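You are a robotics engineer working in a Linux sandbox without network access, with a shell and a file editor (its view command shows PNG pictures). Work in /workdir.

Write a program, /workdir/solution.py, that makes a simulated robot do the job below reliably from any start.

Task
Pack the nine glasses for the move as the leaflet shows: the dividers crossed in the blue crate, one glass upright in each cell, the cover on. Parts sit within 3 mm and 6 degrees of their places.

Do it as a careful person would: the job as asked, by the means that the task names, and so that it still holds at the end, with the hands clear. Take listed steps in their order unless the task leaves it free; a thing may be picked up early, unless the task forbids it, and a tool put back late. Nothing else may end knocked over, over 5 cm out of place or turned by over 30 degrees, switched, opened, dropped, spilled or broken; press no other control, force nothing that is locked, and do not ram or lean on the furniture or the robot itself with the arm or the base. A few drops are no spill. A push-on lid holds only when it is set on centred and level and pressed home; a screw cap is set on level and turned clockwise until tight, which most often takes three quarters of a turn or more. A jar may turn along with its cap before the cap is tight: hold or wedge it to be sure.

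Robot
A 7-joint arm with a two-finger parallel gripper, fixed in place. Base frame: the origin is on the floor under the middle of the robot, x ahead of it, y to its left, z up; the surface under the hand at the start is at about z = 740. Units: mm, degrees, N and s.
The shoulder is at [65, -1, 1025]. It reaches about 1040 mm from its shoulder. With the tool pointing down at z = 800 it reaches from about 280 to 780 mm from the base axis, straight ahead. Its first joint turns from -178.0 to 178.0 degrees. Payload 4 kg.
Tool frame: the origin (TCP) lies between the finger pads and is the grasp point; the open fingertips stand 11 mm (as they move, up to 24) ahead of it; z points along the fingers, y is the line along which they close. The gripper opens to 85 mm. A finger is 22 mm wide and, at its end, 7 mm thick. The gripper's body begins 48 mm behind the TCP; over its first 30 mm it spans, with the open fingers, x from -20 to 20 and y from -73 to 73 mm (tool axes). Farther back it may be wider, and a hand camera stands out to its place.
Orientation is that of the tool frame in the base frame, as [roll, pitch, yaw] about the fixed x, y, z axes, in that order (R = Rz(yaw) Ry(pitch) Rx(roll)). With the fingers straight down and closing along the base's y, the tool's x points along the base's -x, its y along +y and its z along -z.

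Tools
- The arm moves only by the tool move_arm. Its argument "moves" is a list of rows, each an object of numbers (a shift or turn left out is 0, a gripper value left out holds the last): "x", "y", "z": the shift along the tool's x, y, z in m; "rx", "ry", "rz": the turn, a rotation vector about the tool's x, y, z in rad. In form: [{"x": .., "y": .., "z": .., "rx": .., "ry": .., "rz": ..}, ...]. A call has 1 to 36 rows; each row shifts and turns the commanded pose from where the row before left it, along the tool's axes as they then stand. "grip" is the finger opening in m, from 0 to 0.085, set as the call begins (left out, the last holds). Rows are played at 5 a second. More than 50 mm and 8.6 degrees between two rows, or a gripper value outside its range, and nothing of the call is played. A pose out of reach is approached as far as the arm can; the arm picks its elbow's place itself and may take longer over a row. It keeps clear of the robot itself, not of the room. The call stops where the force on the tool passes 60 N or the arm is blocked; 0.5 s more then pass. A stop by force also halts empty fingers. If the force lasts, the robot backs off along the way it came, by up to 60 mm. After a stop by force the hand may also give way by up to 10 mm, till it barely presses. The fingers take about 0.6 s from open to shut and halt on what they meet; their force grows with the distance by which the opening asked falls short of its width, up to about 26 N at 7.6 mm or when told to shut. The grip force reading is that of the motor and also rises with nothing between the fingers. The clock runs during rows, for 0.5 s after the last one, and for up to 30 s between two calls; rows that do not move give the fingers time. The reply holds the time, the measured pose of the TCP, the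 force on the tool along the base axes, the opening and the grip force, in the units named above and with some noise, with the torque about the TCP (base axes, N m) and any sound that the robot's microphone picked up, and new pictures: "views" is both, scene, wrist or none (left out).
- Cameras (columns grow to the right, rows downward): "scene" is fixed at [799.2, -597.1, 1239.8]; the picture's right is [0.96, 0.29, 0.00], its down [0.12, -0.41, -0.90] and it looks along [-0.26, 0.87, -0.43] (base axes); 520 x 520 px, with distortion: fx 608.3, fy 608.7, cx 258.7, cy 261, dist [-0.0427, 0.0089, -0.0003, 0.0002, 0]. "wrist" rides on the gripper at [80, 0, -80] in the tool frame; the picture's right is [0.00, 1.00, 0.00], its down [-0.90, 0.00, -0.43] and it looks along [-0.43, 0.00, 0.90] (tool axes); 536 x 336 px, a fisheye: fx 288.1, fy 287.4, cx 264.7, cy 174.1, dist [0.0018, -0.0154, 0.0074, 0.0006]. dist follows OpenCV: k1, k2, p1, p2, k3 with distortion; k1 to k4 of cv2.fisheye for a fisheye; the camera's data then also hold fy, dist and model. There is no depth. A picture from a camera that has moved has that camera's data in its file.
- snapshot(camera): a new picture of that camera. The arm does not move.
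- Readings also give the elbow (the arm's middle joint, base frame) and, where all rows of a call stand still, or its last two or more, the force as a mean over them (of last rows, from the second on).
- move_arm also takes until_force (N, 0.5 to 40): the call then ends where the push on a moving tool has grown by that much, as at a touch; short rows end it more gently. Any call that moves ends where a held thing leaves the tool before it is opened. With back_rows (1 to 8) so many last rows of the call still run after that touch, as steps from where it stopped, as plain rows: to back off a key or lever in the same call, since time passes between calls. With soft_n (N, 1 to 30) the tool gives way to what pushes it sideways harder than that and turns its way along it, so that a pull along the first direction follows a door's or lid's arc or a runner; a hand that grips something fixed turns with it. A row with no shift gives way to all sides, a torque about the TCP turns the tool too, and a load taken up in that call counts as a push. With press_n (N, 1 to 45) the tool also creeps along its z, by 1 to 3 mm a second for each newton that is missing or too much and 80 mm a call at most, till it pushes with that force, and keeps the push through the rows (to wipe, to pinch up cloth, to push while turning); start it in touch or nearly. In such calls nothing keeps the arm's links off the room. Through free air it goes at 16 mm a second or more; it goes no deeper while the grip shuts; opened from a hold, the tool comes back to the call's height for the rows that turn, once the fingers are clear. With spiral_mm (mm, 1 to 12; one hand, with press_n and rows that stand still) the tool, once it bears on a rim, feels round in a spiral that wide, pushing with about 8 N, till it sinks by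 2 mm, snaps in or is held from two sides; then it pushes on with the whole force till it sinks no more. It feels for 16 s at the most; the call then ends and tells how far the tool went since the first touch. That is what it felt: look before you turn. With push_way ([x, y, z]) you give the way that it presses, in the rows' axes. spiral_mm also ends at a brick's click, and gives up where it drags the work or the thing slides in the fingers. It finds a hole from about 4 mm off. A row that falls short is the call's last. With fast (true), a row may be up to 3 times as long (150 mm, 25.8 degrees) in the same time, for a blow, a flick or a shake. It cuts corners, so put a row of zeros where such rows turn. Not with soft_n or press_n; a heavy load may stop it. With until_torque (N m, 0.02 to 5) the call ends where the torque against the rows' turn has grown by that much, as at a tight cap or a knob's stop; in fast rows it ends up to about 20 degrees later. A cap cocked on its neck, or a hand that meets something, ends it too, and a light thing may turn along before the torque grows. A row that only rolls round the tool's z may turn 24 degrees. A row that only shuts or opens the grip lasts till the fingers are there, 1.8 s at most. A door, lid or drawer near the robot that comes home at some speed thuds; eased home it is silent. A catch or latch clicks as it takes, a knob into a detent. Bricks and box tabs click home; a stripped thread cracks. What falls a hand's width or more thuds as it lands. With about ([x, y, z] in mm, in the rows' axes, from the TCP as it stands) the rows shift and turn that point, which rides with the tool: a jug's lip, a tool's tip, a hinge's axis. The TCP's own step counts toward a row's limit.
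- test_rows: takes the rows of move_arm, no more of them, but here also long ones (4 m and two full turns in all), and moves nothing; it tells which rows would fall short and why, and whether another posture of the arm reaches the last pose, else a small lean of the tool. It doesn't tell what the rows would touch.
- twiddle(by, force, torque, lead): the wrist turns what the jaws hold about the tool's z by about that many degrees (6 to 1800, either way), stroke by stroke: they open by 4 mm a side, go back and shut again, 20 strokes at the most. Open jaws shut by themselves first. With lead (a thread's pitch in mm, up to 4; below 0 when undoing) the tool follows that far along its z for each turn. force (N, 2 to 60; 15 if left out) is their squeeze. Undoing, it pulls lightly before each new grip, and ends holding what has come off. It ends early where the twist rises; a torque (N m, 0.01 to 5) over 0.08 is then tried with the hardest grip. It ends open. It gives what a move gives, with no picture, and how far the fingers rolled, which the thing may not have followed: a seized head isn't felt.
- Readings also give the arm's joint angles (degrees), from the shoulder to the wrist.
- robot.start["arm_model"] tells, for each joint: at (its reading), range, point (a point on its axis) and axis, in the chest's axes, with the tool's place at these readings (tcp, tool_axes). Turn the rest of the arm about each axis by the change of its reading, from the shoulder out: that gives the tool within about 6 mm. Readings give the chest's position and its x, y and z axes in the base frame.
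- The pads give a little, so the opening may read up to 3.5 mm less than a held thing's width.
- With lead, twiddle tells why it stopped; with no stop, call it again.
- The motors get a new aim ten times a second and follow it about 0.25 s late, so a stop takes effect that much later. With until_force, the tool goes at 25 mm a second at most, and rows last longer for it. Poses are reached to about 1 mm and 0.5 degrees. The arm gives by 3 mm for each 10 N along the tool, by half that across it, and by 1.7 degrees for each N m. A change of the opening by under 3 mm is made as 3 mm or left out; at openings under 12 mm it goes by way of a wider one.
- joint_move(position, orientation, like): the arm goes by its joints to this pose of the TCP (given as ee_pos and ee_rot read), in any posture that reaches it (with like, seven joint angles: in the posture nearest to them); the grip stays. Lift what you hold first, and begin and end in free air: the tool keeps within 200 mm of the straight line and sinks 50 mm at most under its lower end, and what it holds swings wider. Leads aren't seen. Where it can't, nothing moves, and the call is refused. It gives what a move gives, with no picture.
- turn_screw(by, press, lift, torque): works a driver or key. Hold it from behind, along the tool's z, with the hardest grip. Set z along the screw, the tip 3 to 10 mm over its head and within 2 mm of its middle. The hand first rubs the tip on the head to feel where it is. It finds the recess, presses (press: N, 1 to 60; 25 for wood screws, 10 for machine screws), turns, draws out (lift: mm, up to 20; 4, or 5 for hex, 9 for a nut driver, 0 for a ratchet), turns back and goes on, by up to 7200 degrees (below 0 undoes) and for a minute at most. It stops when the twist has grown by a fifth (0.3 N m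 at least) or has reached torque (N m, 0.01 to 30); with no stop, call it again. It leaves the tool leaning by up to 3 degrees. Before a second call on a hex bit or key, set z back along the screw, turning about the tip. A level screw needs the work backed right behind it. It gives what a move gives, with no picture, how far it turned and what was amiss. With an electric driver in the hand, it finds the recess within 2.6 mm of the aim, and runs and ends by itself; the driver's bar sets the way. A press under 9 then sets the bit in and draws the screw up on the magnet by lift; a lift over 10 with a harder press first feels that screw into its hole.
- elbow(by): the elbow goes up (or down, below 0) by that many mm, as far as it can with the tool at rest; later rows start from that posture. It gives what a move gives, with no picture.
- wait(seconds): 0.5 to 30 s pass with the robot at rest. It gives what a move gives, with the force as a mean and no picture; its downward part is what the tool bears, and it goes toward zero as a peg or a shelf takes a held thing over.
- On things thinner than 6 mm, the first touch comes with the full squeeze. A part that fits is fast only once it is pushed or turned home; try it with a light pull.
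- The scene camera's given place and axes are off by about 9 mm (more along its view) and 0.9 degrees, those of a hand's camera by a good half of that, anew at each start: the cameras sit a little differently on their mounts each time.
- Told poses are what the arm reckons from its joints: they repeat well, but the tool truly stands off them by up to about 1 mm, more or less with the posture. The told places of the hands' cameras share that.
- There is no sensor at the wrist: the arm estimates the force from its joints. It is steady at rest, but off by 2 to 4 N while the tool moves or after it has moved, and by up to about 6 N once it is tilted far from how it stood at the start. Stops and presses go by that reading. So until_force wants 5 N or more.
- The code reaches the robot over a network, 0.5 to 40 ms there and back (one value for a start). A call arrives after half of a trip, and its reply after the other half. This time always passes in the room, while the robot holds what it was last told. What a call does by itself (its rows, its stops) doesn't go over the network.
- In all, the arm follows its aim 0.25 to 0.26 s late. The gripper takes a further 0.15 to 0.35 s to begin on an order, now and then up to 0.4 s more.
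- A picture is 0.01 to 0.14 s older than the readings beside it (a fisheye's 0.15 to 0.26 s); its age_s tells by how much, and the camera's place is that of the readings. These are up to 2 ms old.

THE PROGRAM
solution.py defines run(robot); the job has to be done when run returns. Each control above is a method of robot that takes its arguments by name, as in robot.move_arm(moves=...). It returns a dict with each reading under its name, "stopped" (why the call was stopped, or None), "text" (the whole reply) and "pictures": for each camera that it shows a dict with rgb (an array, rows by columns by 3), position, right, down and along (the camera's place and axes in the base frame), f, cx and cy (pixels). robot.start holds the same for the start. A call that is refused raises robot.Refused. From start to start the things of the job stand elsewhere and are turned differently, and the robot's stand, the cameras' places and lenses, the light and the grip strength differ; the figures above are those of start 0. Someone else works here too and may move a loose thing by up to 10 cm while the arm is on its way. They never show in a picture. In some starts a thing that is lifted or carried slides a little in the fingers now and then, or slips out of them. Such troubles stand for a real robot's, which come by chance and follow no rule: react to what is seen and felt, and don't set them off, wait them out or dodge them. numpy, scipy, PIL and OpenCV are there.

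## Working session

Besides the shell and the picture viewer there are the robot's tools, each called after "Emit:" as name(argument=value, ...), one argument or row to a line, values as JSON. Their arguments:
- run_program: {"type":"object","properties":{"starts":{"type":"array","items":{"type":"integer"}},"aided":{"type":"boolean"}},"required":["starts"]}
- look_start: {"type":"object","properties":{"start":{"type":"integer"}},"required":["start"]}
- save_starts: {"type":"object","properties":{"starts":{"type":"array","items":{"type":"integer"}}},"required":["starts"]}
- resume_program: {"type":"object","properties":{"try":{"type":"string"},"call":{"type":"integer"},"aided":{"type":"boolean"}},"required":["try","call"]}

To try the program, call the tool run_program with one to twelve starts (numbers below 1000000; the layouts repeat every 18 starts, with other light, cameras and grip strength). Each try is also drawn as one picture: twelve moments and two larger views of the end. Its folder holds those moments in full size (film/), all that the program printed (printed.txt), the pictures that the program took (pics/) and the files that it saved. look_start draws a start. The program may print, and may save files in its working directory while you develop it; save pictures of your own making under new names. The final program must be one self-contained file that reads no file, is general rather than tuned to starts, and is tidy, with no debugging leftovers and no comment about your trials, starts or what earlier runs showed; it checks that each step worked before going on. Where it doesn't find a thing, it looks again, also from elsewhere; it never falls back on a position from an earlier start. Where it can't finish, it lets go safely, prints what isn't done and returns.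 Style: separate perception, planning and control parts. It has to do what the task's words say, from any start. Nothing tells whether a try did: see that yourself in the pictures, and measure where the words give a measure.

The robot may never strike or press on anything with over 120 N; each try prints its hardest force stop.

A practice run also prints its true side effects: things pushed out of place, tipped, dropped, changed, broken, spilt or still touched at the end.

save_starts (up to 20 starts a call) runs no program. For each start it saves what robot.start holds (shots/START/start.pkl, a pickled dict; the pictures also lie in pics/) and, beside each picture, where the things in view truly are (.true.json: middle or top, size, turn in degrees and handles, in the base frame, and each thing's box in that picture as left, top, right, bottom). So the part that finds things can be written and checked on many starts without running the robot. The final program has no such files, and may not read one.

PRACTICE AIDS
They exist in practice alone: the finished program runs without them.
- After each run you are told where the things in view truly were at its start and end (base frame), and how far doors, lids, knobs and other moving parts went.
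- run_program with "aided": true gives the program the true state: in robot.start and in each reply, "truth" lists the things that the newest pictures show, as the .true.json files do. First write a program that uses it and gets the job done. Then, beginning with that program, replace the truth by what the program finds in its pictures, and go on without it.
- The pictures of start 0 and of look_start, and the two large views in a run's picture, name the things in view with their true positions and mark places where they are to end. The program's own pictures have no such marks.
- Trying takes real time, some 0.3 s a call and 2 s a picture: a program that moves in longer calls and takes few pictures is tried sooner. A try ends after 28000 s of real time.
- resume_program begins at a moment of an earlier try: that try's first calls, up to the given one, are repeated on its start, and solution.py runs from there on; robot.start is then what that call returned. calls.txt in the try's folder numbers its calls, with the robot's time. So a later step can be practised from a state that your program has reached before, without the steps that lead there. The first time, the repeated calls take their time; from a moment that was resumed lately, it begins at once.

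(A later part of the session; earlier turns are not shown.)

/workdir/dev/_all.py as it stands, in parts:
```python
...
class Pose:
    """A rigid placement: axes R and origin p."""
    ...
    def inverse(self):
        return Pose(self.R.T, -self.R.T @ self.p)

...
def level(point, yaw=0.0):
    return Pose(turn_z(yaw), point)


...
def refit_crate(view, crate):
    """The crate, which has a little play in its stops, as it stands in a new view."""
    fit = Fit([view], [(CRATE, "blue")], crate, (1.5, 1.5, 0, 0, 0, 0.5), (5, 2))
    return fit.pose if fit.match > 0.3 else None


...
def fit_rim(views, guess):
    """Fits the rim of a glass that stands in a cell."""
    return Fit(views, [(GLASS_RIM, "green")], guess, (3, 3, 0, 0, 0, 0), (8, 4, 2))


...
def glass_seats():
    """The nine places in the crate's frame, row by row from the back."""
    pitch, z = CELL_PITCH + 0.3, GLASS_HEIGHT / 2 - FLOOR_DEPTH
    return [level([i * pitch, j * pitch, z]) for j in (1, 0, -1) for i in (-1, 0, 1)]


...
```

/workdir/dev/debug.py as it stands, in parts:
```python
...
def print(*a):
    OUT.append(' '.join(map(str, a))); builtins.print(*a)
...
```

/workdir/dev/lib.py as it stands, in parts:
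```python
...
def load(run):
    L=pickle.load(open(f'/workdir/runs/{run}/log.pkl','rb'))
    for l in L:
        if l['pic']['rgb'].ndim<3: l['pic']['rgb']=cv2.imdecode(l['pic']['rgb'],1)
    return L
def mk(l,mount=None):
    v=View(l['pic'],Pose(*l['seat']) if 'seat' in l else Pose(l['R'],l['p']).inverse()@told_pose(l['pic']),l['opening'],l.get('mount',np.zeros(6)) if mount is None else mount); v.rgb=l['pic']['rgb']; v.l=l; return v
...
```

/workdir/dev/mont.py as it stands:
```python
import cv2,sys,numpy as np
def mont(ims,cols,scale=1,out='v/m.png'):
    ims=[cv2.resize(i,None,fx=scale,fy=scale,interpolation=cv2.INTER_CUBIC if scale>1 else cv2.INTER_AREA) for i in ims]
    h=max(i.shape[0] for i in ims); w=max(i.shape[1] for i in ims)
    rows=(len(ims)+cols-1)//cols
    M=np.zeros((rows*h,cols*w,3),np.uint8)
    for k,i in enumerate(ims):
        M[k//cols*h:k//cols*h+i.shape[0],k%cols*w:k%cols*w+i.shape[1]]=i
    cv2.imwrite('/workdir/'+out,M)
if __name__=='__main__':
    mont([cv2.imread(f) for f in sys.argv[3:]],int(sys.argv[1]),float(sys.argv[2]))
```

View /workdir/start0/pics/000_scene.png

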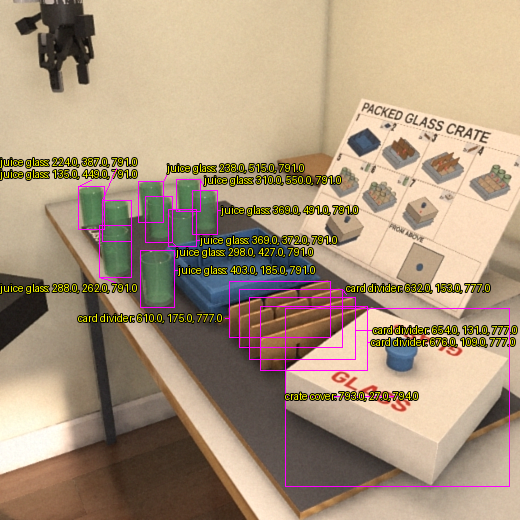

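```bash
cd /workdir/dev; cat > t_cells.py <<'EOF'
from lib import *
for r in sys.argv[1:]:
    L=load(r)
    ls=[l for l in L if 'check_crate' in l['tag'] and ('put_cover' in l['tag'] or 'check_cells' in l['tag'])]
    if not ls: continue
    l=ls[0]; v=mk(l); C=Pose(*l['crate']); C=refit_crate(v,C)
    T=[t for t in l['truth'] if 'juice' in t['name']]; D=[t for t in l['truth'] if 'divider' in t['name']]
    Ct=level(np.mean([t['centre'] for t in D],axis=0),C.yaw)
    print(r,'crate-truth',(C.p-Ct.p)[:2],'div',[Ct.inverse()(t['centre']).round(1).tolist() for t in D])
    for s in glass_seats():
        f=fit_rim([v],C@s); t=min(T,key=lambda t:np.linalg.norm(t['centre']-f.pose.p))
        print('   ',round(f.match,2),(C.inverse()(f.pose.p)-s.p)[:2],'true',(Ct.inverse()(t['centre'])-s.p)[:2])
EOF
python t_cells.py 008_start1 008_start2 008_start4 008_start7 008_start12 008_start14; ls ../runs/008_start1 ../runs/008_start1/film; python - <<'EOF'
import sys; sys.path.insert(0,'/workdir/dev')
from lib import *
L=load('008_start1'); print(L[-1]['truth'])
EOF
```

```text
008_start1 crate-truth [0.65 1.06] div [[-0.1, 29.9, 0.0], [-0.2, -29.5, 0.0], [30.2, -0.6, 0.0], [-29.9, 0.2, 0.0]]
    0.92 [-0.18 -0.22] true [-0.9   1.06]
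    0.95 [-0.67 -1.05] true [-0.1   0.27]
    0.94 [0.3  0.09] true [1.42 1.61]
    0.9 [0.31 0.32] true [-0.27  1.67]
    0.94 [-0.99  0.93] true [-0.88  2.3 ]
    0.91 [-1.13 -0.99] true [-0.79 -0.61]
    0.94 [-1.2   0.19] true [-1.77  0.16]
    0.89 [-0.14 -0.  ] true [-0.26  0.08]
    0.94 [-1.31  0.43] true [-0.86  0.71]
008_start4 crate-truth [0.51 0.79] div [[-0.2, 29.5, 0.0], [-0.2, -29.9, 0.0], [30.2, 0.5, 0.0], [-29.9, -0.2, 0.0]]
    0.84 [-0.03 -1.07] true [-0.23 -0.04]
    0.85 [ 0.23 -0.85] true [-0.13 -0.08]
    0.82 [-1.32  0.25] true [-0.74  0.58]
    0.89 [-0.4  -1.07] true [-0.98 -0.84]
    0.85 [-0.83 -1.34] true [-0.88 -0.88]
    0.81 [-0.82 -0.54] true [-0.08 -0.22]
    0.86 [-1.3 -0.3] true [-1.73 -0.23]
    0.85 [0.73 0.34] true [0.49 0.43]
    0.88 [-1.63  0.9 ] true [-1.54  1.1 ]
008_start7 crate-truth [ 0.5  -0.52] div [[-0.0, 29.7, 0.0], [0.0, -29.7, 0.0], [29.7, 0.0, 0.0], [-29.7, -0.0, 0.0]]
    0.85 [ 0.99 -1.46] true [ 0.59 -0.63]
    0.87 [ 0.14 -1.3 ] true [ 0.68 -0.61]
    0.87 [-0.38 -1.22] true [ 0.78 -0.59]
    0.87 [ 0.27 -1.36] true [-0.1  -1.44]
    0.84 [-1.21 -2.66] true [-1.41 -2.83]
    0.86 [-1.38 -0.51] true [-0.61 -0.68]
    0.86 [0.19 0.33] true [-0.07 -0.12]
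    0.81 [-0.41  0.79] true [ 0.02 -0.1 ]
    0.86 [-0.25  0.42] true [ 0.12 -0.07]
008_start12 crate-truth [0.63 1.28] div [[-0.4, 29.7, 0.0], [0.4, -29.0, 0.0], [29.3, 0.0, 0.0], [-29.3, -0.7, 0.0]]
    0.88 [ 0.52 -2.11] true [ 0.25 -0.62]
    0.91 [-0.09 -1.07] true [0.35 0.8 ]
    0.94 [-1.54 -0.35] true [-0.97  0.81]
    0.88 [-0.16 -2.19] true [-1.16 -0.71]
    0.9 [ 0.21 -0.47] true [0.35 0.71]
    0.88 [-1.1  -1.29] true [-0.26  0.01]
    0.92 [-0.47  0.37] true [-1.15  0.6 ]
    0.84 [0.65 0.27] true [0.36 0.61]
    0.91 [0.31 0.19] true [0.46 0.62]
008_start14 crate-truth [0.75 0.47] div [[-0.1, 29.9, 0.0], [0.5, -30.2, 0.0], [30.2, 0.8, 0.0], [-30.6, -0.5, 0.0]]
    0.93 [-0.57 -1.19] true [-0.89 -0.34]
    0.89 [-0.87  0.04] true [-0.79  0.98]
    0.91 [-0.95 -1.39] true [ 0.72 -0.53]
    0.91 [-0.92 -1.64] true [-0.98 -0.43]
    0.88 [-1.26 -0.76] true [-0.88 -0.53]
    0.84 [-1.67 -1.42] true [-0.79 -0.62]
    0.91 [-0.4  -2.14] true [-1.08 -1.95]
    0.84 [-1.16 -0.27] true [-0.27  0.08]
    0.89 [-1.1   0.18] true [-0.17 -0.01]
../runs/008_start1:
calls.txt
film
film.png
log.pkl
out.txt
pics
printed.txt
solution.py

../runs/008_start1/film:
00_0s.png
01_20s.png
02_47s.png
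03_90s.png
04_116s.png
05_156s.png
06_195s.png
07_243s.png
08_303s.png
09_404s.png
10_504s.png
11_603s.png
[{'name': 'card divider', 'centre': [636.0, 262.0, 782.0], 'size': [174.0, 4.0, 50.0], 'yaw': -45.0, 'tilt': 0, 'foot_top_z': [757.0, 807.0]}, {'name': 'card divider', 'centre': [594.0, 220.0, 782.0], 'size': [174.0, 4.0, 50.0], 'yaw': -45.0, 'tilt': 0, 'foot_top_z': [757.0, 807.0]}, {'name': 'card divider', 'centre': [636.0, 219.0, 782.0], 'size': [174.0, 4.0, 50.0], 'yaw': 45.0, 'tilt': 180, 'foot_top_z': [757.0, 807.0]}, {'name': 'card divider', 'centre': [594.0, 262.0, 782.0], 'size': [174.0, 4.0, 50.0], 'yaw': 45.0, 'tilt': 180, 'foot_top_z': [757.0, 807.0]}, {'name': 'juice glass', 'centre': [530.0, 242.0, 796.0], 'size': [50.0, 50.0, 78.0], 'yaw': 173.0, 'tilt': 0, 'foot_top_z': [757.0, 835.0]}, {'name': 'juice glass', 'centre': [656.0, 199.0, 796.0], 'size': [50.0, 50.0, 78.0], 'yaw': -179.0, 'tilt': 0, 'foot_top_z': [757.0, 835.0]}, {'name': 'juice glass', 'centre': [573.0, 199.0, 796.0], 'size': [50.0, 50.0, 78.0], 'yaw': -1.0, 'tilt': 0, 'foot_top_z': [757.0, 835.0]}, {'name': 'juice glass', 'centre': [616.0, 243.0, 796.0], 'size': [50.0, 50.0, 78.0], 'yaw': -90.0, 'tilt': 0, 'foot_top_z': [757.0, 835.0]}, {'name': 'juice glass', 'centre': [701.0, 241.0, 796.0], 'size': [50.0, 50.0, 78.0], 'yaw': 95.0, 'tilt': 0, 'foot_top_z': [757.0, 835.0]}, {'name': 'juice glass', 'centre': [574.0, 284.0, 796.0], 'size': [50.0, 50.0, 78.0], 'yaw': -94.0, 'tilt': 0, 'foot_top_z': [757.0, 835.0]}, {'name': 'juice glass', 'centre': [615.0, 158.0, 796.0], 'size': [50.0, 50.0, 78.0], 'yaw': -47.0, 'tilt': 0, 'foot_top_z': [757.0, 835.0]}, {'name': 'juice glass', 'centre': [657.0, 283.0, 796.0], 'size': [50.0, 50.0, 78.0], 'yaw': -76.0, 'tilt': 0, 'foot_top_z': [757.0, 835.0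]}, {'name': 'juice glass', 'centre': [615.0, 326.0, 796.0], 'size': [50.0, 50.0, 78.0], 'yaw': -83.0, 'tilt': 0, 'foot_top_z': [757.0, 835.0]}, {'name': 'crate cover', 'centre': [614.0, 242.0, 828.0], 'size': [194.0, 194.0, 84.0], 'yaw': -135.0, 'tilt': 0, 'foot_top_z': [786.0, 870.0]}, {'name': 'glass crate', 'centre': [616.0, 241.0, 779.0], 'size': [200.0, 200.0, 55.0], 'yaw': -45.0, 'tilt': 0, 'foot_top_z': [752.0, 807.0]}, {'name': 'black work board', 'centre': [640.0, 216.0, 754.0], 'size': [860.0, 340.0, 28.0], 'yaw': -45.0, 'tilt': 0, 'foot_top_z': [740.0, 768.0]}]
```

```bash
cd /workdir; sed -n 1,200p runs/008_start2/out.txt | cut -c1-220
```

```text
    #0 call 1 locate_crate/search_crate JOINTS [0, 0, 0, 0, 0, 0, 0] model [  0.   68.7 159.8]
    #1 call 3 locate_crate/search_crate/look/go 
    #2 call 5 locate_crate/look/go 
    #3 call 7 locate_crate/look/go 
    #4 call 9 locate_crate/look/go 
    #5 call 11 locate_crate/look/go 
    #6 call 13 locate_crate/look/go 
    #7 call 15 locate_crate/look/go 
    #8 call 17 locate_crate/look_down/look/go 
    #9 call 19 locate_crate/look_down/look/go 
    call 20 SLOW 4.0 rows 7
    #10 call 21 locate_crate/look_down/look/go 
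    #11 call 23 locate_crate/look_down/look/go 
    #12 call 25 locate_crate/look_down/look/go 
    #13 call 27 locate_crate/look_down/look/go 
    #14 call 29 locate_crate/look_down/look/go 
    #15 call 31 locate_crate/look_down/look/go 
    #16 call 33 locate_crate/look_down/look/go 
    crate [510.1 205.7 804.6] -44.92 mount [ 0.   1.   3.4 -0.1  0.1  0. ] cover [375.6 -80.1   4. ] dividers [(205, False), (234, False), (173, True), (143, True)]
    glasses 9 [(-251, -30, 'up'), (-336, -114, 'up'), (-252, 53, 'up'), (-329, -46, 'up'), (-243, -126, 'up'), (-167, 53, 'up'), (-469, 109, 132), (-477, -70, 132), (-468, 56, 126)]
    call 34 SLOW 11.8 rows 20
    #17 call 35 set_divider/go 
      fit 0.78 [the divider has moved] in crate [142.8   0.1 -27.4] up [0. 0.] - truth [1.3 0.9 0.2] tilt 0
    call 37 t=73.6 set_divider/take p=[620.2, 113.8, 793.6] F=[0.7, -1.5, 0.9] op=17.8 stop=None 
    #18 call 42 set_divider/align 
      fit 0.96 [the part does not sit ] in crate [ 0.6 30.  35.7] up [-0.1  0.4] - truth [ 1.6 -0.5  0.3] tilt 0
    call 47 t=89.3 set_divider/lower p=[539.1, 217.5, 798.6] F=[1.0, -1.6, 0.9] op=3.8 stop=stopped in row 14: the force on the tool changed by as much  
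    #19 call 54 set_divider/divider_seated/look/go 
    #20 call 56 set_divider/divider_seated/look/go 
      top 0.84 [-1.5  0.3 -2.2] 0.3
    #21 call 58 set_divider/go 
      fit 0.75 [the divider has moved] in crate [174.2   0.1 -27.4] up [0. 0.] - truth [1.5 0.8 0.2] tilt 0
    call 61 t=108.2 set_divider/take p=[641.8, 91.4, 794.3] F=[0.4, -1.7, -0.6] op=18.5 stop=None 
    #22 call 66 set_divider/align 
      fit 0.97 [the part does not sit ] in crate [  0.7 -28.6  36. ] up [-0.2 -0.1] - truth [ 1.3 -0.1 -0.4] tilt 0
    call 71 t=123.8 set_divider/lower p=[496.7, 176.0, 799.1] F=[0.9, -1.5, -0.3] op=3.8 stop=stopped in row 14: the force on the tool changed by as much  
    #23 call 78 set_divider/divider_seated/look/go 
    #24 call 80 set_divider/divider_seated/look/go 
      top 0.70 [ 1.7 -0.1 -2.1] 0.6
    #25 call 82 set_divider/go 
      fit 0.82 [the divider has moved] in crate [204.9   0.  -27.4] up [0. 0.] - truth [1.1 1.1 0.2] tilt 180
    call 84 t=141.3 set_divider/take p=[663.6, 70.0, 793.8] F=[0.6, -1.5, 0.0] op=17.5 stop=None 
    #26 call 89 set_divider/align 
      fit 0.94 [the part does not sit ] in crate [29.9  0.4 35.2] up [0.1 0.2] - truth [ 1.5  0.6 -0.2] tilt 180
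    call 94 t=155.6 set_divider/lower p=[539.3, 193.0, 798.5] F=[0.9, -1.5, -0.7] op=3.8 stop=stopped in row 14: the force on the tool changed by as much  
    #27 call 101 set_divider/divider_seated/look/go 
    #28 call 103 set_divider/divider_seated/look/go 
      top 0.86 [-1.3  0.  -2.5] 0.1
    #29 call 105 set_divider/go 
      fit 0.82 [the divider has moved] in crate [235.7   0.2 -27.4] up [0. 0.] - truth [1.3 1.3 0.2] tilt 180
    call 110 t=174.6 set_divider/take p=[686.0, 47.5, 794.1] F=[0.3, -1.4, 0.2] op=17.8 stop=None 
    #30 call 115 set_divider/align 
      fit 0.94 [the part does not sit ] in crate [-27.9  -1.6  34.4] up [ 0.1 -0. ] - truth [1.  1.1 0.1] tilt 180
    call 120 t=189.3 set_divider/lower p=[497.2, 235.4, 798.9] F=[-0.3, -1.0, 0.4] op=3.8 stop=stopped in row 14: the force on the tool changed by as much  
    #31 call 127 set_divider/divider_seated/look/go 
    #32 call 129 set_divider/divider_seated/look/go 
      top 0.84 [-1.   0.5 -2.6] 0.2
    #33 call 131 pack_glass/advance_glass/insert_glass/close_in/go 
      fit 0.91 [the glass has moved] in crate [-166.9   54.4  -13.6] up [0. 0.] - truth [ 2.1  0.9 -0. ] tilt 0
    call 133 t=204.6 pack_glass/advance_glass/insert_glass/take p=[430.4, 361.6, 827.4] F=[1.1, -1.7, -0.1] op=66.1 stop=None 
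    call 134 SLOW 1.9 rows 1
    #34 call 136 pack_glass/advance_glass/insert_glass/hold_glass 
      fit 0.49 [the glass is not betwe] in crate [-166.2   54.   -13.6] up [0. 0.] - truth [ 2.3  2.2 -0. ] tilt 0
    #35 call 139 pack_glass/advance_glass/insert_glass/align 
      fit 0.58 [the part does not sit ] in crate [-60.   60.8  81.3] up [-0.4  0.2] - truth [ 1.2  0.1 -1.1] tilt 0
    call 144 t=221.1 pack_glass/advance_glass/insert_glass/lower p=[510.7, 289.3, 832.7] F=[0.0, -2.8, -0.5] op=49.7 stop=stopped in row 21: the force on the tool changed by as much  
    #36 call 149 pack_glass/advance_glass/insert_glass 
      fit 0.95 [the glass does not sta] in crate [-58.7  59.9  -8.6] up [0. 0.] - truth [ 1.4  0.8 -0. ] tilt 0
    #37 call 151 pack_glass/advance_glass/insert_glass/close_in/go 
      fit 0.00 [the glass has moved] in crate [-251.   -30.3  -13.6] up [0. 0.] - truth [-14.4  76.7  -0. ] tilt 0
glass 2: the glass has moved
    #38 call 154 pack_glass/check_crate/look_down/look/go 
    #39 call 156 pack_glass/look_down/look/go 
    #40 call 158 pack_glass/look_down/look/go 
    #41 call 160 pack_glass/look_down/look/go 
    #42 call 162 pack_glass/look_down/look/go 
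    #43 call 164 pack_glass/look_down/look/go 
    #44 call 166 pack_glass/look_down/look/go 
    #45 call 168 pack_glass/look_down/look/go 
    crate [510.  206.2 804.6] -45.0 mount [ 0.   1.   3.4 -0.1  0.1  0. ] cover None dividers []
    glasses 8 [(-329, -47, 'up'), (-186, -74, 'up'), (-251, 53, 'up'), (-335, -115, 'up'), (-243, -126, 'up'), (-476, -71, 132), (-469, 107, 133), (-468, 55, -51)]
    call 169 SLOW 8.7 rows 13
    #46 call 170 pack_glass/advance_glass/insert_glass/close_in/go 
      fit 0.88 [the glass has moved] in crate [-186.5  -73.1  -13.6] up [0. 0.] - truth [ 1.4  1.4 -0. ] tilt 0
    call 172 t=264.7 pack_glass/advance_glass/insert_glass/take p=[327.3, 287.0, 827.9] F=[1.0, -2.4, -0.5] op=66.5 stop=None 
    #47 call 175 pack_glass/advance_glass/insert_glass/hold_glass 
      fit 0.56 [the glass is not betwe] in crate [-186.5  -73.   -13.6] up [0. 0.] - truth [ 1.5  1.5 -0. ] tilt 0
    #48 call 178 pack_glass/advance_glass/insert_glass/align 
      fit 0.53 [the part does not sit ] in crate [-0.5 61.5 81.4] up [0.1 0.4] - truth [ 2.   0.5 -1. ] tilt 1
    call 183 t=281.1 pack_glass/advance_glass/insert_glass/lower p=[553.5, 247.3, 832.9] F=[0.4, -1.4, -0.1] op=47.9 stop=stopped in row 21: the force on the tool changed by as much  
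    #49 call 188 pack_glass/advance_glass/insert_glass 
      fit 0.83 [the glass does not sta] in crate [ 0.7 59.8 -8.6] up [0. 0.] - truth [ 1.5  0.8 -0. ] tilt 0
    #50 call 190 pack_glass/advance_glass/insert_glass/close_in/go 
      fit 0.92 [the glass has moved] in crate [-250.9   54.7  -13.6] up [0. 0.] - truth [ 1.7  1.9 -0. ] tilt 0
    call 191 t=292.5 pack_glass/advance_glass/insert_glass/take p=[369.9, 421.8, 827.8] F=[0.7, -1.9, 0.8] op=66.5 stop=None 
    #51 call 194 pack_glass/advance_glass/insert_glass/hold_glass 
      fit 0.46 [the glass is not betwe] in crate [-251.3   54.9  -13.6] up [0. 0.] - truth [ 1.6  2.3 -0. ] tilt 0
    #52 call 197 pack_glass/advance_glass/insert_glass/align 
      fit 0.54 [the part does not sit ] in crate [58.8 60.2 80.1] up [-0.3  0.4] - truth [ 1.8  0.9 -1.3] tilt 0
    call 202 t=309.1 pack_glass/advance_glass/insert_glass/lower p=[594.9, 205.3, 833.2] F=[0.8, -1.7, 0.7] op=48.6 stop=stopped in row 21: the force on the tool changed by as much  
    #53 call 207 pack_glass/advance_glass/insert_glass 
      fit 0.84 [the glass does not sta] in crate [59.5 58.9 -8.6] up [0. 0.] - truth [ 1.6  0.2 -0. ] tilt 0
    #54 call 209 pack_glass/advance_glass/insert_glass/close_in/go 
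      fit 0.91 [the glass has moved] in crate [-243.5 -124.6  -13.6] up [0. 0.] - truth [ 1.4  1.1 -0. ] tilt 0
    call 213 t=324.2 pack_glass/advance_glass/insert_glass/take p=[250.1, 288.6, 828.2] F=[0.2, -1.6, -0.4] op=66.5 stop=None 
    #55 call 216 pack_glass/advance_glass/insert_glass/hold_glass 
      fit 0.45 [the glass is not betwe] in crate [-242.7 -124.1  -13.6] up [0. 0.] - truth [ 1.4  1.9 -0. ] tilt 1
    #56 call 219 pack_glass/advance_glass/insert_glass/align 
      fit 0.61 [the part does not sit ] in crate [-58.3   1.   79.9] up [-0.3  0.3] - truth [ 2.1  0.6 -0.4] tilt 1
    #57 call 224 pack_glass/advance_glass/insert_glass/align 
      fit 0.64 [the part does not sit ] in crate [-58.9   0.4  83.3] up [0.2 0.2] - truth [ 1.5  1.1 -1.1] tilt 1
    call 229 t=345.5 pack_glass/advance_glass/insert_glass/lower p=[467.3, 247.1, 833.4] F=[0.8, -1.4, 0.3] op=48.3 stop=stopped in row 21: the force on the tool changed by as much  
    #58 call 234 pack_glass/advance_glass/insert_glass 
      fit 0.95 [the glass does not sta] in crate [-60.3  -1.1  -8.6] up [0. 0.] - truth [ 0.9  0.8 -0. ] tilt 0
    #59 call 236 pack_glass/advance_glass/insert_glass/close_in/go 
      fit 0.81 [the glass has moved] in crate [-329.1  -45.   -13.6] up [0. 0.] - truth [ 1.4  1.3 -0. ] tilt 0
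    call 237 t=357.1 pack_glass/advance_glass/insert_glass/take p=[244.4, 405.3, 827.1] F=[0.0, -1.4, -0.3] op=66.5 stop=None 
    #60 call 240 pack_glass/advance_glass/insert_glass/hold_glass JOINTS [45.7, 38.3, -29.6, 103.4, 25.5, 44.9, -20.8] model [ 0.2 41.3  2.2]
      fit 0.34 [the glass is not betwe] in crate [-329.   -44.9  -13.6] up [0. 0.] - truth [ 0.6  2.4 -0. ] tilt 0
    #61 call 243 pack_glass/advance_glass/insert_glass/align 
      fit 0.46 [the part does not sit ] in crate [-0.3  1.4 81.3] up [0.2 0.4] - truth [ 1.3  0.2 -1.1] tilt 1
    call 248 t=374.0 pack_glass/advance_glass/insert_glass/lower p=[510.1, 206.1, 832.2] F=[0.4, -0.9, -0.4] op=47.9 stop=stopped in row 21: the force on the tool changed by as much  
    #62 call 253 pack_glass/advance_glass/insert_glass 
      fit 0.83 [the glass does not sta] in crate [ 0.   1.2 -8.6] up [0. 0.] - truth [ 1.5  0.7 -0. ] tilt 0
    #63 call 255 pack_glass/advance_glass/insert_glass/close_in/go 
      fit 0.89 [the glass has moved] in crate [-335.3 -113.1  -13.6] up [0. 0.] - truth [ 1.2  1.4 -0. ] tilt 0
    call 260 t=389.8 pack_glass/advance_glass/insert_glass/take p=[192.7, 362.8, 827.3] F=[1.7, -2.9, -0.2] op=66.5 stop=None 
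    #64 call 263 pack_glass/advance_glass/insert_glass/hold_glass JOINTS [48.3, 32.9, -30.1, 114.8, 25.8, 38.8, -27.1] model [ 0.  35.4  2.3]
      fit 0.58 [the glass is not betwe] in crate [-335.1 -113.   -13.6] up [0. 0.] - truth [ 1.4  1.3 -0. ] tilt 0
    #65 call 266 pack_glass/advance_glass/insert_glass/align 
      fit 0.49 [the part does not sit ] in crate [60.3  1.5 82.1] up [-0.4  0.4] - truth [ 1.9 -0.1 -1.3] tilt 1
    call 271 t=406.7 pack_glass/advance_glass/insert_glass/lower p=[551.7, 163.9, 832.4] F=[0.5, -1.9, 5.0] op=48.6 stop=None 
    #66 call 275 pack_glass/advance_glass/insert_glass 
      fit 0.81 [the glass does not sta] in crate [58.5  0.3 -8.6] up [0. 0.] - truth [ 1.2  0.4 -0. ] tilt 0
    #67 call 277 pack_glass/advance_glass/bring_over/close_in/go 
      fit 0.68 [the glass has moved] in crate [-468.1   56.9  -40.8] up [57.3 -0. ] - truth [ 1.1  2.2 -0.2] tilt 89
    call 278 SLOW 2.2 rows 2
    #68 call 280 pack_glass/advance_glass/bring_over/close_in/go JOINTS [51.2, 62.1, -57.4, 66.3, 49.8, 75.8, 113.5] model [  0.3  63.  142.8]
      fit 0.56 [the glass has moved] in crate [-468.2   55.6  -40.8] up [57.3  0. ] - truth [ 0.2  1.4 -0.2] tilt 89
    call 281 SLOW 2.1 rows 2
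    #69 call 283 pack_glass/advance_glass/bring_over/close_in/go 
      fit 0.69 [the glass has moved] in crate [-468.2   56.6  -40.8] up [57.3 -0. ] - truth [ 0.9  2.1 -0.2] tilt 89
    call 284 SLOW 2.2 rows 2
    #70 call 286 pack_glass/advance_glass/bring_over/close_in/go JOINTS [51.1, 61.9, -57.4, 66.9, 50.2, 75.4, 112.6] model [  0.1  62.3 142.2]
      fit 0.59 [the glass has moved] in crate [-468.4   55.9  -40.8] up [57.3  0. ] - truth [ 0.2  1.7 -0.2] tilt 89
    call 287 SLOW 2.1 rows 2
    #71 call 289 pack_glass/advance_glass/bring_over/close_in/go 
      fit 0.65 [the glass has moved] in crate [-468.    56.8  -40.8] up [57.3 -0. ] - truth [ 1.2  2.1 -0.2] tilt 89
    call 290 SLOW 2.2 rows 2
    #72 call 292 pack_glass/advance_glass/bring_over/close_in/go JOINTS [50.8, 61.9, -57.8, 67.3, 50.6, 75.2, 112.7] model [  0.   62.  142.6]
      fit 0.55 [the glass has moved] in crate [-468.1   55.6  -40.8] up [57.3  0. ] - truth [ 0.2  1.3 -0.2] tilt 89
glass 7: the glass does not come to stand
    #73 call 295 pack_glass/check_crate/look_down/look/go 
    #74 call 297 pack_glass/look_down/look/go 
    #75 call 299 pack_glass/look_down/look/go 
    #76 call 301 pack_glass/look_down/look/go 
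    #77 call 303 pack_glass/look_down/look/go 
    #78 call 305 pack_glass/look_down/look/go 
    #79 call 307 pack_glass/look_down/look/go 
    #80 call 309 pack_glass/look_down/look/go 
    crate [510.  205.9 804.6] -44.93 mount [ 0.   1.   3.4 -0.1  0.1  0. ] cover None dividers []
    glasses 3 [(-469, 109, 132), (-477, -70, 132), (-468, 56, -51)]
    call 310 SLOW 8.0 rows 11
    #81 call 311 pack_glass/advance_glass/bring_over/close_in/go JOINTS [57.1, 55.5, -38.8, 67.2, 33.5, 68.1, -56.6] model [ 0.3 62.5 35.6]
      fit 0.65 [the glass has moved] in crate [-468.5   56.   -40.8] up [57.3 -0. ] - truth [ 0.9  2.4 -0.2] tilt 89
    call 312 SLOW 2.2 rows 2
    #82 call 314 pack_glass/advance_glass/bring_over/close_in/go JOINTS [48.5, 67.3, -69.6, 66.7, 61.0, 81.8, 108.0] model [  0.1  62.3 142.3]
      fit 0.57 [the glass has moved] in crate [-468.6   54.9  -40.8] up [57.3  0. ] - truth [ 0.1  1.7 -0.2] tilt 89
    call 315 SLOW 2.1 rows 2
    #83 call 317 pack_glass/advance_glass/bring_over/close_in/go JOINTS [57.3, 55.1, -38.3, 67.5, 33.1, 67.9, -56.7] model [ 0.1 62.5 36. ]
      fit 0.67 [the glass has moved] in crate [-468.3   55.9  -40.8] up [57.3 -0. ] - truth [ 1.   2.2 -0.2] tilt 89
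    call 318 SLOW 2.2 rows 2
    #84 call 320 pack_glass/advance_glass/bring_over/close_in/go JOINTS [48.4, 67.8, -70.6, 66.8, 61.9, 82.3, 107.5] model [  0.2  62.3 142.1]
      fit 0.56 [the glass has moved] in crate [-468.6   54.8  -40.8] up [57.3  0. ] - truth [ 0.   1.7 -0.2] tilt 89
    call 322 t=523.3 pack_glass/advance_glass/bring_over/take p=[217.2, 575.3, 773.6] F=[0.8, -2.9, 0.0] op=85.0 stop=None 
    call 323 SLOW 1.8 rows 1
    call 327 t=535.8 pack_glass/advance_glass/bring_over/lower p=[327.0, 389.1, 792.3] F=[0.7, -3.2, -0.5] op=77.7 stop=stopped in row 6: the force on the tool changed by as much a 
    #85 call 334 pack_glass/advance_glass/stand_up/close_in/go JOINTS [-14.5, 85.1, -81.6, 93.4, 39.3, 59.8, 73.0] model [ 48.3  66.8 145.9]
      fit 0.15 [the glass has moved] in crate [-259.6   -0.8  -40.8] up [57.3  0.2] - truth [ 10.7  13.6 -12.2] tilt 89
glass 7: the glass has moved
    #86 call 340 pack_glass/check_crate/look_down/look/go JOINTS [-37.4, 25.5, -68.0, 115.7, 27.5, 32.9, 1.3] model [24.2 32.3 50. ]
    #87 call 342 pack_glass/look_down/look/go JOINTS [-56.0, 45.7, -71.8, 84.0, 30.1, 59.8, 32.6] model [26.2 59.  75.9]
    #88 call 344 pack_glass/look_down/look/go JOINTS [-27.3, 47.6, -62.0, 71.5, 33.9, 58.9, 17.2] model [20.9 55.6 52.9]
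    #89 call 346 pack_glass/look_down/look/go JOINTS [-68.1, 22.8, -93.3, 119.5, 19.9, 39.6, 11.5] model [24.2 41.2 55.5]
    #90 call 348 pack_glass/look_down/look/go JOINTS [10.9, 24.2, -52.9, 101.2, 36.3, 43.2, -34.4] model [ 2.5 36.7  5.6]
    #91 call 350 pack_glass/look_down/look/go 
    #92 call 352 pack_glass/look_down/look/go JOINTS [46.3, 33.6, -50.8, 88.2, 51.2, 59.0, -66.3] model [18.5 46.  42.9]
    #93 call 354 pack_glass/look_down/look/go 
    crate [510.1 206.2 804.6] -44.89 mount [ 0.   1.   3.4 -0.1  0.1  0. ] cover None dividers []
    glasses 3 [(-256, -17, -45), (-469, 108, 132), (-476, -70, 132)]
    call 355 SLOW 10.2 rows 21
    #94 call 356 pack_glass/advance_glass/bring_over/close_in/go JOINTS [16.6, 55.2, -71.5, 99.4, 56.1, 69.5, 30.7] model [ 0.1 46.9 78.7]
      fit 0.87 [the glass has moved] in crate [-257.5  -17.4  -28.8] up [57.3  0. ] - truth [ 0.3  0.6 -0.2] tilt 89
    call 358 t=590.2 pack_glass/advance_glass/bring_over/take p=[315.6, 375.9, 785.8] F=[0.8, -0.9, 0.5] op=62.3 stop=None 
    call 359 SLOW 1.8 rows 1
    call 363 t=598.1 pack_glass/advance_glass/bring_over/lower p=[325.3, 389.0, 785.6] F=[0.4, -2.3, 0.7] op=47.9 stop=stopped in row 7: the force on the tool changed by as much a 
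    #95 call 370 pack_glass/advance_glass/stand_up/close_in/go JOINTS [-14.7, 88.6, -86.3, 93.3, 44.9, 63.2, 68.8] model [ 48.   66.7 145.7]
      fit 0.87 [the glass has moved] in crate [-258.7   -0.6  -28.8] up [57.3  0. ] - truth [ 1.4 -0.7 -0.2] tilt 89
    call 373 t=612.2 pack_glass/advance_glass/stand_up/take p=[332.0, 383.1, 780.1] F=[0.7, -2.4, 0.3] op=66.1 stop=None 
    #96 call 376 pack_glass/advance_glass/stand_up/hold_glass JOINTS [-10.7, 91.2, -82.2, 95.7, 48.3, 56.2, 67.0] model [ 53.4  61.2 149.8]
```

```bash
cd /workdir; grep -n "does not sta\|centre_glass\|^glass\|^div\|^the" runs/008_start7/out.txt | cut -c1-200; cd dev; python - <<'EOF'
from lib import *
for r in ['008_start7']:
    L=load(r)
    C=Pose(*L[-1]['crate'])
    for i,l in enumerate(L):
        T=[t for t in l['truth'] if 'juice' in t['name'] and np.linalg.norm((t['centre']-C.p)[:2])<20]
        K=[t['centre'] for t in l['truth'] if t['name']=='glass crate']
        if T: print(i,l['tag'],[ (t['centre'],t['tilt']) for t in T],K)
EOF
sed -n '/#6[0-9] /,+2p' ../runs/008_start7/out.txt | cut -c1-200 | head -60
```

```text
67:      fit 0.92 [the glass does not sta] in crate [-59.1  59.   -8.6] up [0. 0.] - truth [ 0.5 -0.4 -0.2] tilt 0
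77:      fit 0.90 [the glass does not sta] in crate [ 0.3 59.2 -8.6] up [0. 0.] - truth [ 1.  -0.4 -0.2] tilt 0
87:      fit 0.87 [the glass does not sta] in crate [59.6 59.4 -8.6] up [0. 0.] - truth [ 1.  -0.5 -0.2] tilt 0
97:      fit 0.93 [the glass does not sta] in crate [-59.4  -0.5  -8.6] up [0. 0.] - truth [ 1.  -0.2 -0.2] tilt 0
108:      fit 0.90 [the glass does not sta] in crate [-0.9 -1.7 -8.6] up [0. 0.] - truth [ 1.3 -0.7 -0.2] tilt 0
121:      fit 0.90 [the glass does not sta] in crate [58.5  0.6 -8.6] up [0. 0.] - truth [ 1.2 -0.4 -0.2] tilt 0
131:      fit 0.91 [the glass does not sta] in crate [-59.6 -59.1  -8.6] up [0. 0.] - truth [ 0.5 -0.4 -0.2] tilt 0
142:      fit 0.90 [the glass does not sta] in crate [  0.1 -58.1  -8.6] up [0. 0.] - truth [ 1.2 -0.5 -0.2] tilt 0
165:      fit 0.90 [the glass does not sta] in crate [ 59.5 -58.3  -8.6] up [0. 0.] - truth [ 1.3 -0.8 -0.2] tilt 0
51 pack_glass/advance_glass/insert_glass/align [([473.0, 311.0, 888.0], 1)] [[474.0, 312.0, 779.0]]
52 pack_glass/advance_glass/insert_glass [([471.0, 311.0, 796.0], 0)] [[474.0, 312.0, 779.0]]
53 pack_glass/advance_glass/insert_glass/close_in/go [([471.0, 311.0, 796.0], 0)] [[474.0, 312.0, 779.0]]
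54 pack_glass/advance_glass/insert_glass/hold_glass [([471.0, 311.0, 796.0], 0)] [[474.0, 312.0, 779.0]]
55 pack_glass/advance_glass/insert_glass/align [([471.0, 311.0, 796.0], 0)] [[474.0, 312.0, 779.0]]
56 pack_glass/advance_glass/insert_glass/align [([471.0, 311.0, 796.0], 0)] [[474.0, 312.0, 779.0]]
57 pack_glass/advance_glass/insert_glass [([471.0, 311.0, 796.0], 0)] [[474.0, 312.0, 779.0]]
58 pack_glass/advance_glass/insert_glass/close_in/go [([471.0, 311.0, 796.0], 0)] [[474.0, 312.0, 779.0]]
59 pack_glass/advance_glass/insert_glass/hold_glass [([471.0, 311.0, 796.0], 0)] [[474.0, 312.0, 779.0]]
60 pack_glass/advance_glass/insert_glass/align [([471.0, 311.0, 796.0], 0)] [[474.0, 312.0, 779.0]]
61 pack_glass/advance_glass/insert_glass [([471.0, 311.0, 796.0], 0)] [[474.0, 312.0, 779.0]]
62 pack_glass/advance_glass/insert_glass/close_in/go [([471.0, 311.0, 796.0], 0)] [[474.0, 312.0, 779.0]]
63 pack_glass/advance_glass/insert_glass/hold_glass [([471.0, 311.0, 796.0], 0)] [[474.0, 312.0, 779.0]]
64 pack_glass/advance_glass/insert_glass/align [([471.0, 311.0, 796.0], 0)] [[474.0, 312.0, 779.0]]
65 pack_glass/advance_glass/insert_glass [([471.0, 311.0, 796.0], 0)] [[474.0, 312.0, 779.0]]
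66 pack_glass/advance_glass/bring_over/close_in/go [([471.0, 311.0, 796.0], 0)] []
67 pack_glass/advance_glass/stand_up/close_in/go [([471.0, 311.0, 796.0], 0)] [[474.0, 312.0, 779.0]]
68 pack_glass/advance_glass/stand_up/hold_glass [([471.0, 311.0, 796.0], 0)] [[474.0, 312.0, 779.0]]
69 pack_glass/advance_glass/stand_up/align [([471.0, 311.0, 796.0], 0)] [[474.0, 312.0, 779.0]]
70 pack_glass/advance_glass/insert_glass/close_in/go [([471.0, 311.0, 796.0], 0)] [[474.0, 312.0, 779.0]]
71 pack_glass/advance_glass/insert_glass/hold_glass [([471.0, 311.0, 796.0], 0)] [[474.0, 312.0, 779.0]]
72 pack_glass/advance_glass/insert_glass/align [([471.0, 311.0, 796.0], 0)] [[474.0, 312.0, 779.0]]
73 pack_glass/advance_glass/insert_glass [([471.0, 311.0, 796.0], 0)] [[474.0, 312.0, 779.0]]
74 put_cover/check_crate/look_down/look/go [([471.0, 311.0, 796.0], 0)] [[474.0, 312.0, 779.0]]
75 put_cover/go [([471.0, 311.0, 796.0], 0)] [[474.0, 312.0, 779.0]]
76 put_cover/align [([471.0, 311.0, 796.0], 0)] [[474.0, 312.0, 779.0]]
77 put_cover/align [([471.0, 311.0, 796.0], 0)] [[474.0, 312.0, 779.0]]
78 put_cover/cover_seated/look_down/look/go [([471.0, 311.0, 796.0], 0)] [[474.0, 312.0, 779.0]]
    #60 call 266 pack_glass/advance_glass/insert_glass/align 
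      fit 0.81 [the part does not sit ] in crate [-57.9 -59.3  83.1] up [-0.  -0.4] - truth [ 1.4 -1.  -0.4] tilt 0
    call 269 t=406.1 pack_glass/advance_glass/insert_glass/lower p=[388.1, 311.2, 832.7] F=[0.0, -1.2, -0.4] op=48.4 stop=stopped in row 21: the force on the tool changed by as much  
    #61 call 274 pack_glass/advance_glass/insert_glass 
      fit 0.91 [the glass does not sta] in crate [-59.6 -59.1  -8.6] up [0. 0.] - truth [ 0.5 -0.4 -0.2] tilt 0
    #62 call 276 pack_glass/advance_glass/insert_glass/close_in/go 
    #63 call 281 pack_glass/advance_glass/insert_glass/hold_glass 
      fit 0.51 [the glass is not betwe] in crate [-392.  -105.5  -13.6] up [0. 0.] - truth [ 1.3  0.7 -0.2] tilt 0
    #64 call 284 pack_glass/advance_glass/insert_glass/align 
    #65 call 294 pack_glass/advance_glass/insert_glass 
      fit 0.90 [the glass does not sta] in crate [  0.1 -58.1  -8.6] up [0. 0.] - truth [ 1.2 -0.5 -0.2] tilt 0
    #66 call 296 pack_glass/advance_glass/bring_over/close_in/go 
    #67 call 310 pack_glass/advance_glass/stand_up/close_in/go JOINTS [3.9, 70.1, -58.9, 89.7, 8.8, 44.4, 90.6] model [ 55.3  62.7 139.1]
      fit 0.89 [the glass has moved] in crate [-257.8    1.8  -28.8] up [57.3  0. ] - truth [ 1.5 -1.5 -0.3] tilt 89
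    call 312 t=477.3 pack_glass/advance_glass/stand_up/take p=[298.8, 489.3, 779.4] F=[-0.3, 1.1, 0.6] op=65.5 stop=None 
    #68 call 315 pack_glass/advance_glass/stand_up/hold_glass JOINTS [9.3, 73.9, -56.8, 89.7, 10.0, 38.4, 90.0] model [ 60.1  58.4 141.8]
      fit 0.83 [the glass is not betwe] in crate [-258.6    1.9  -28.8] up [57.3  0. ] - truth [ 1.1 -0.8 -1.3] tilt 89
    #69 call 318 pack_glass/advance_glass/stand_up/align 
```

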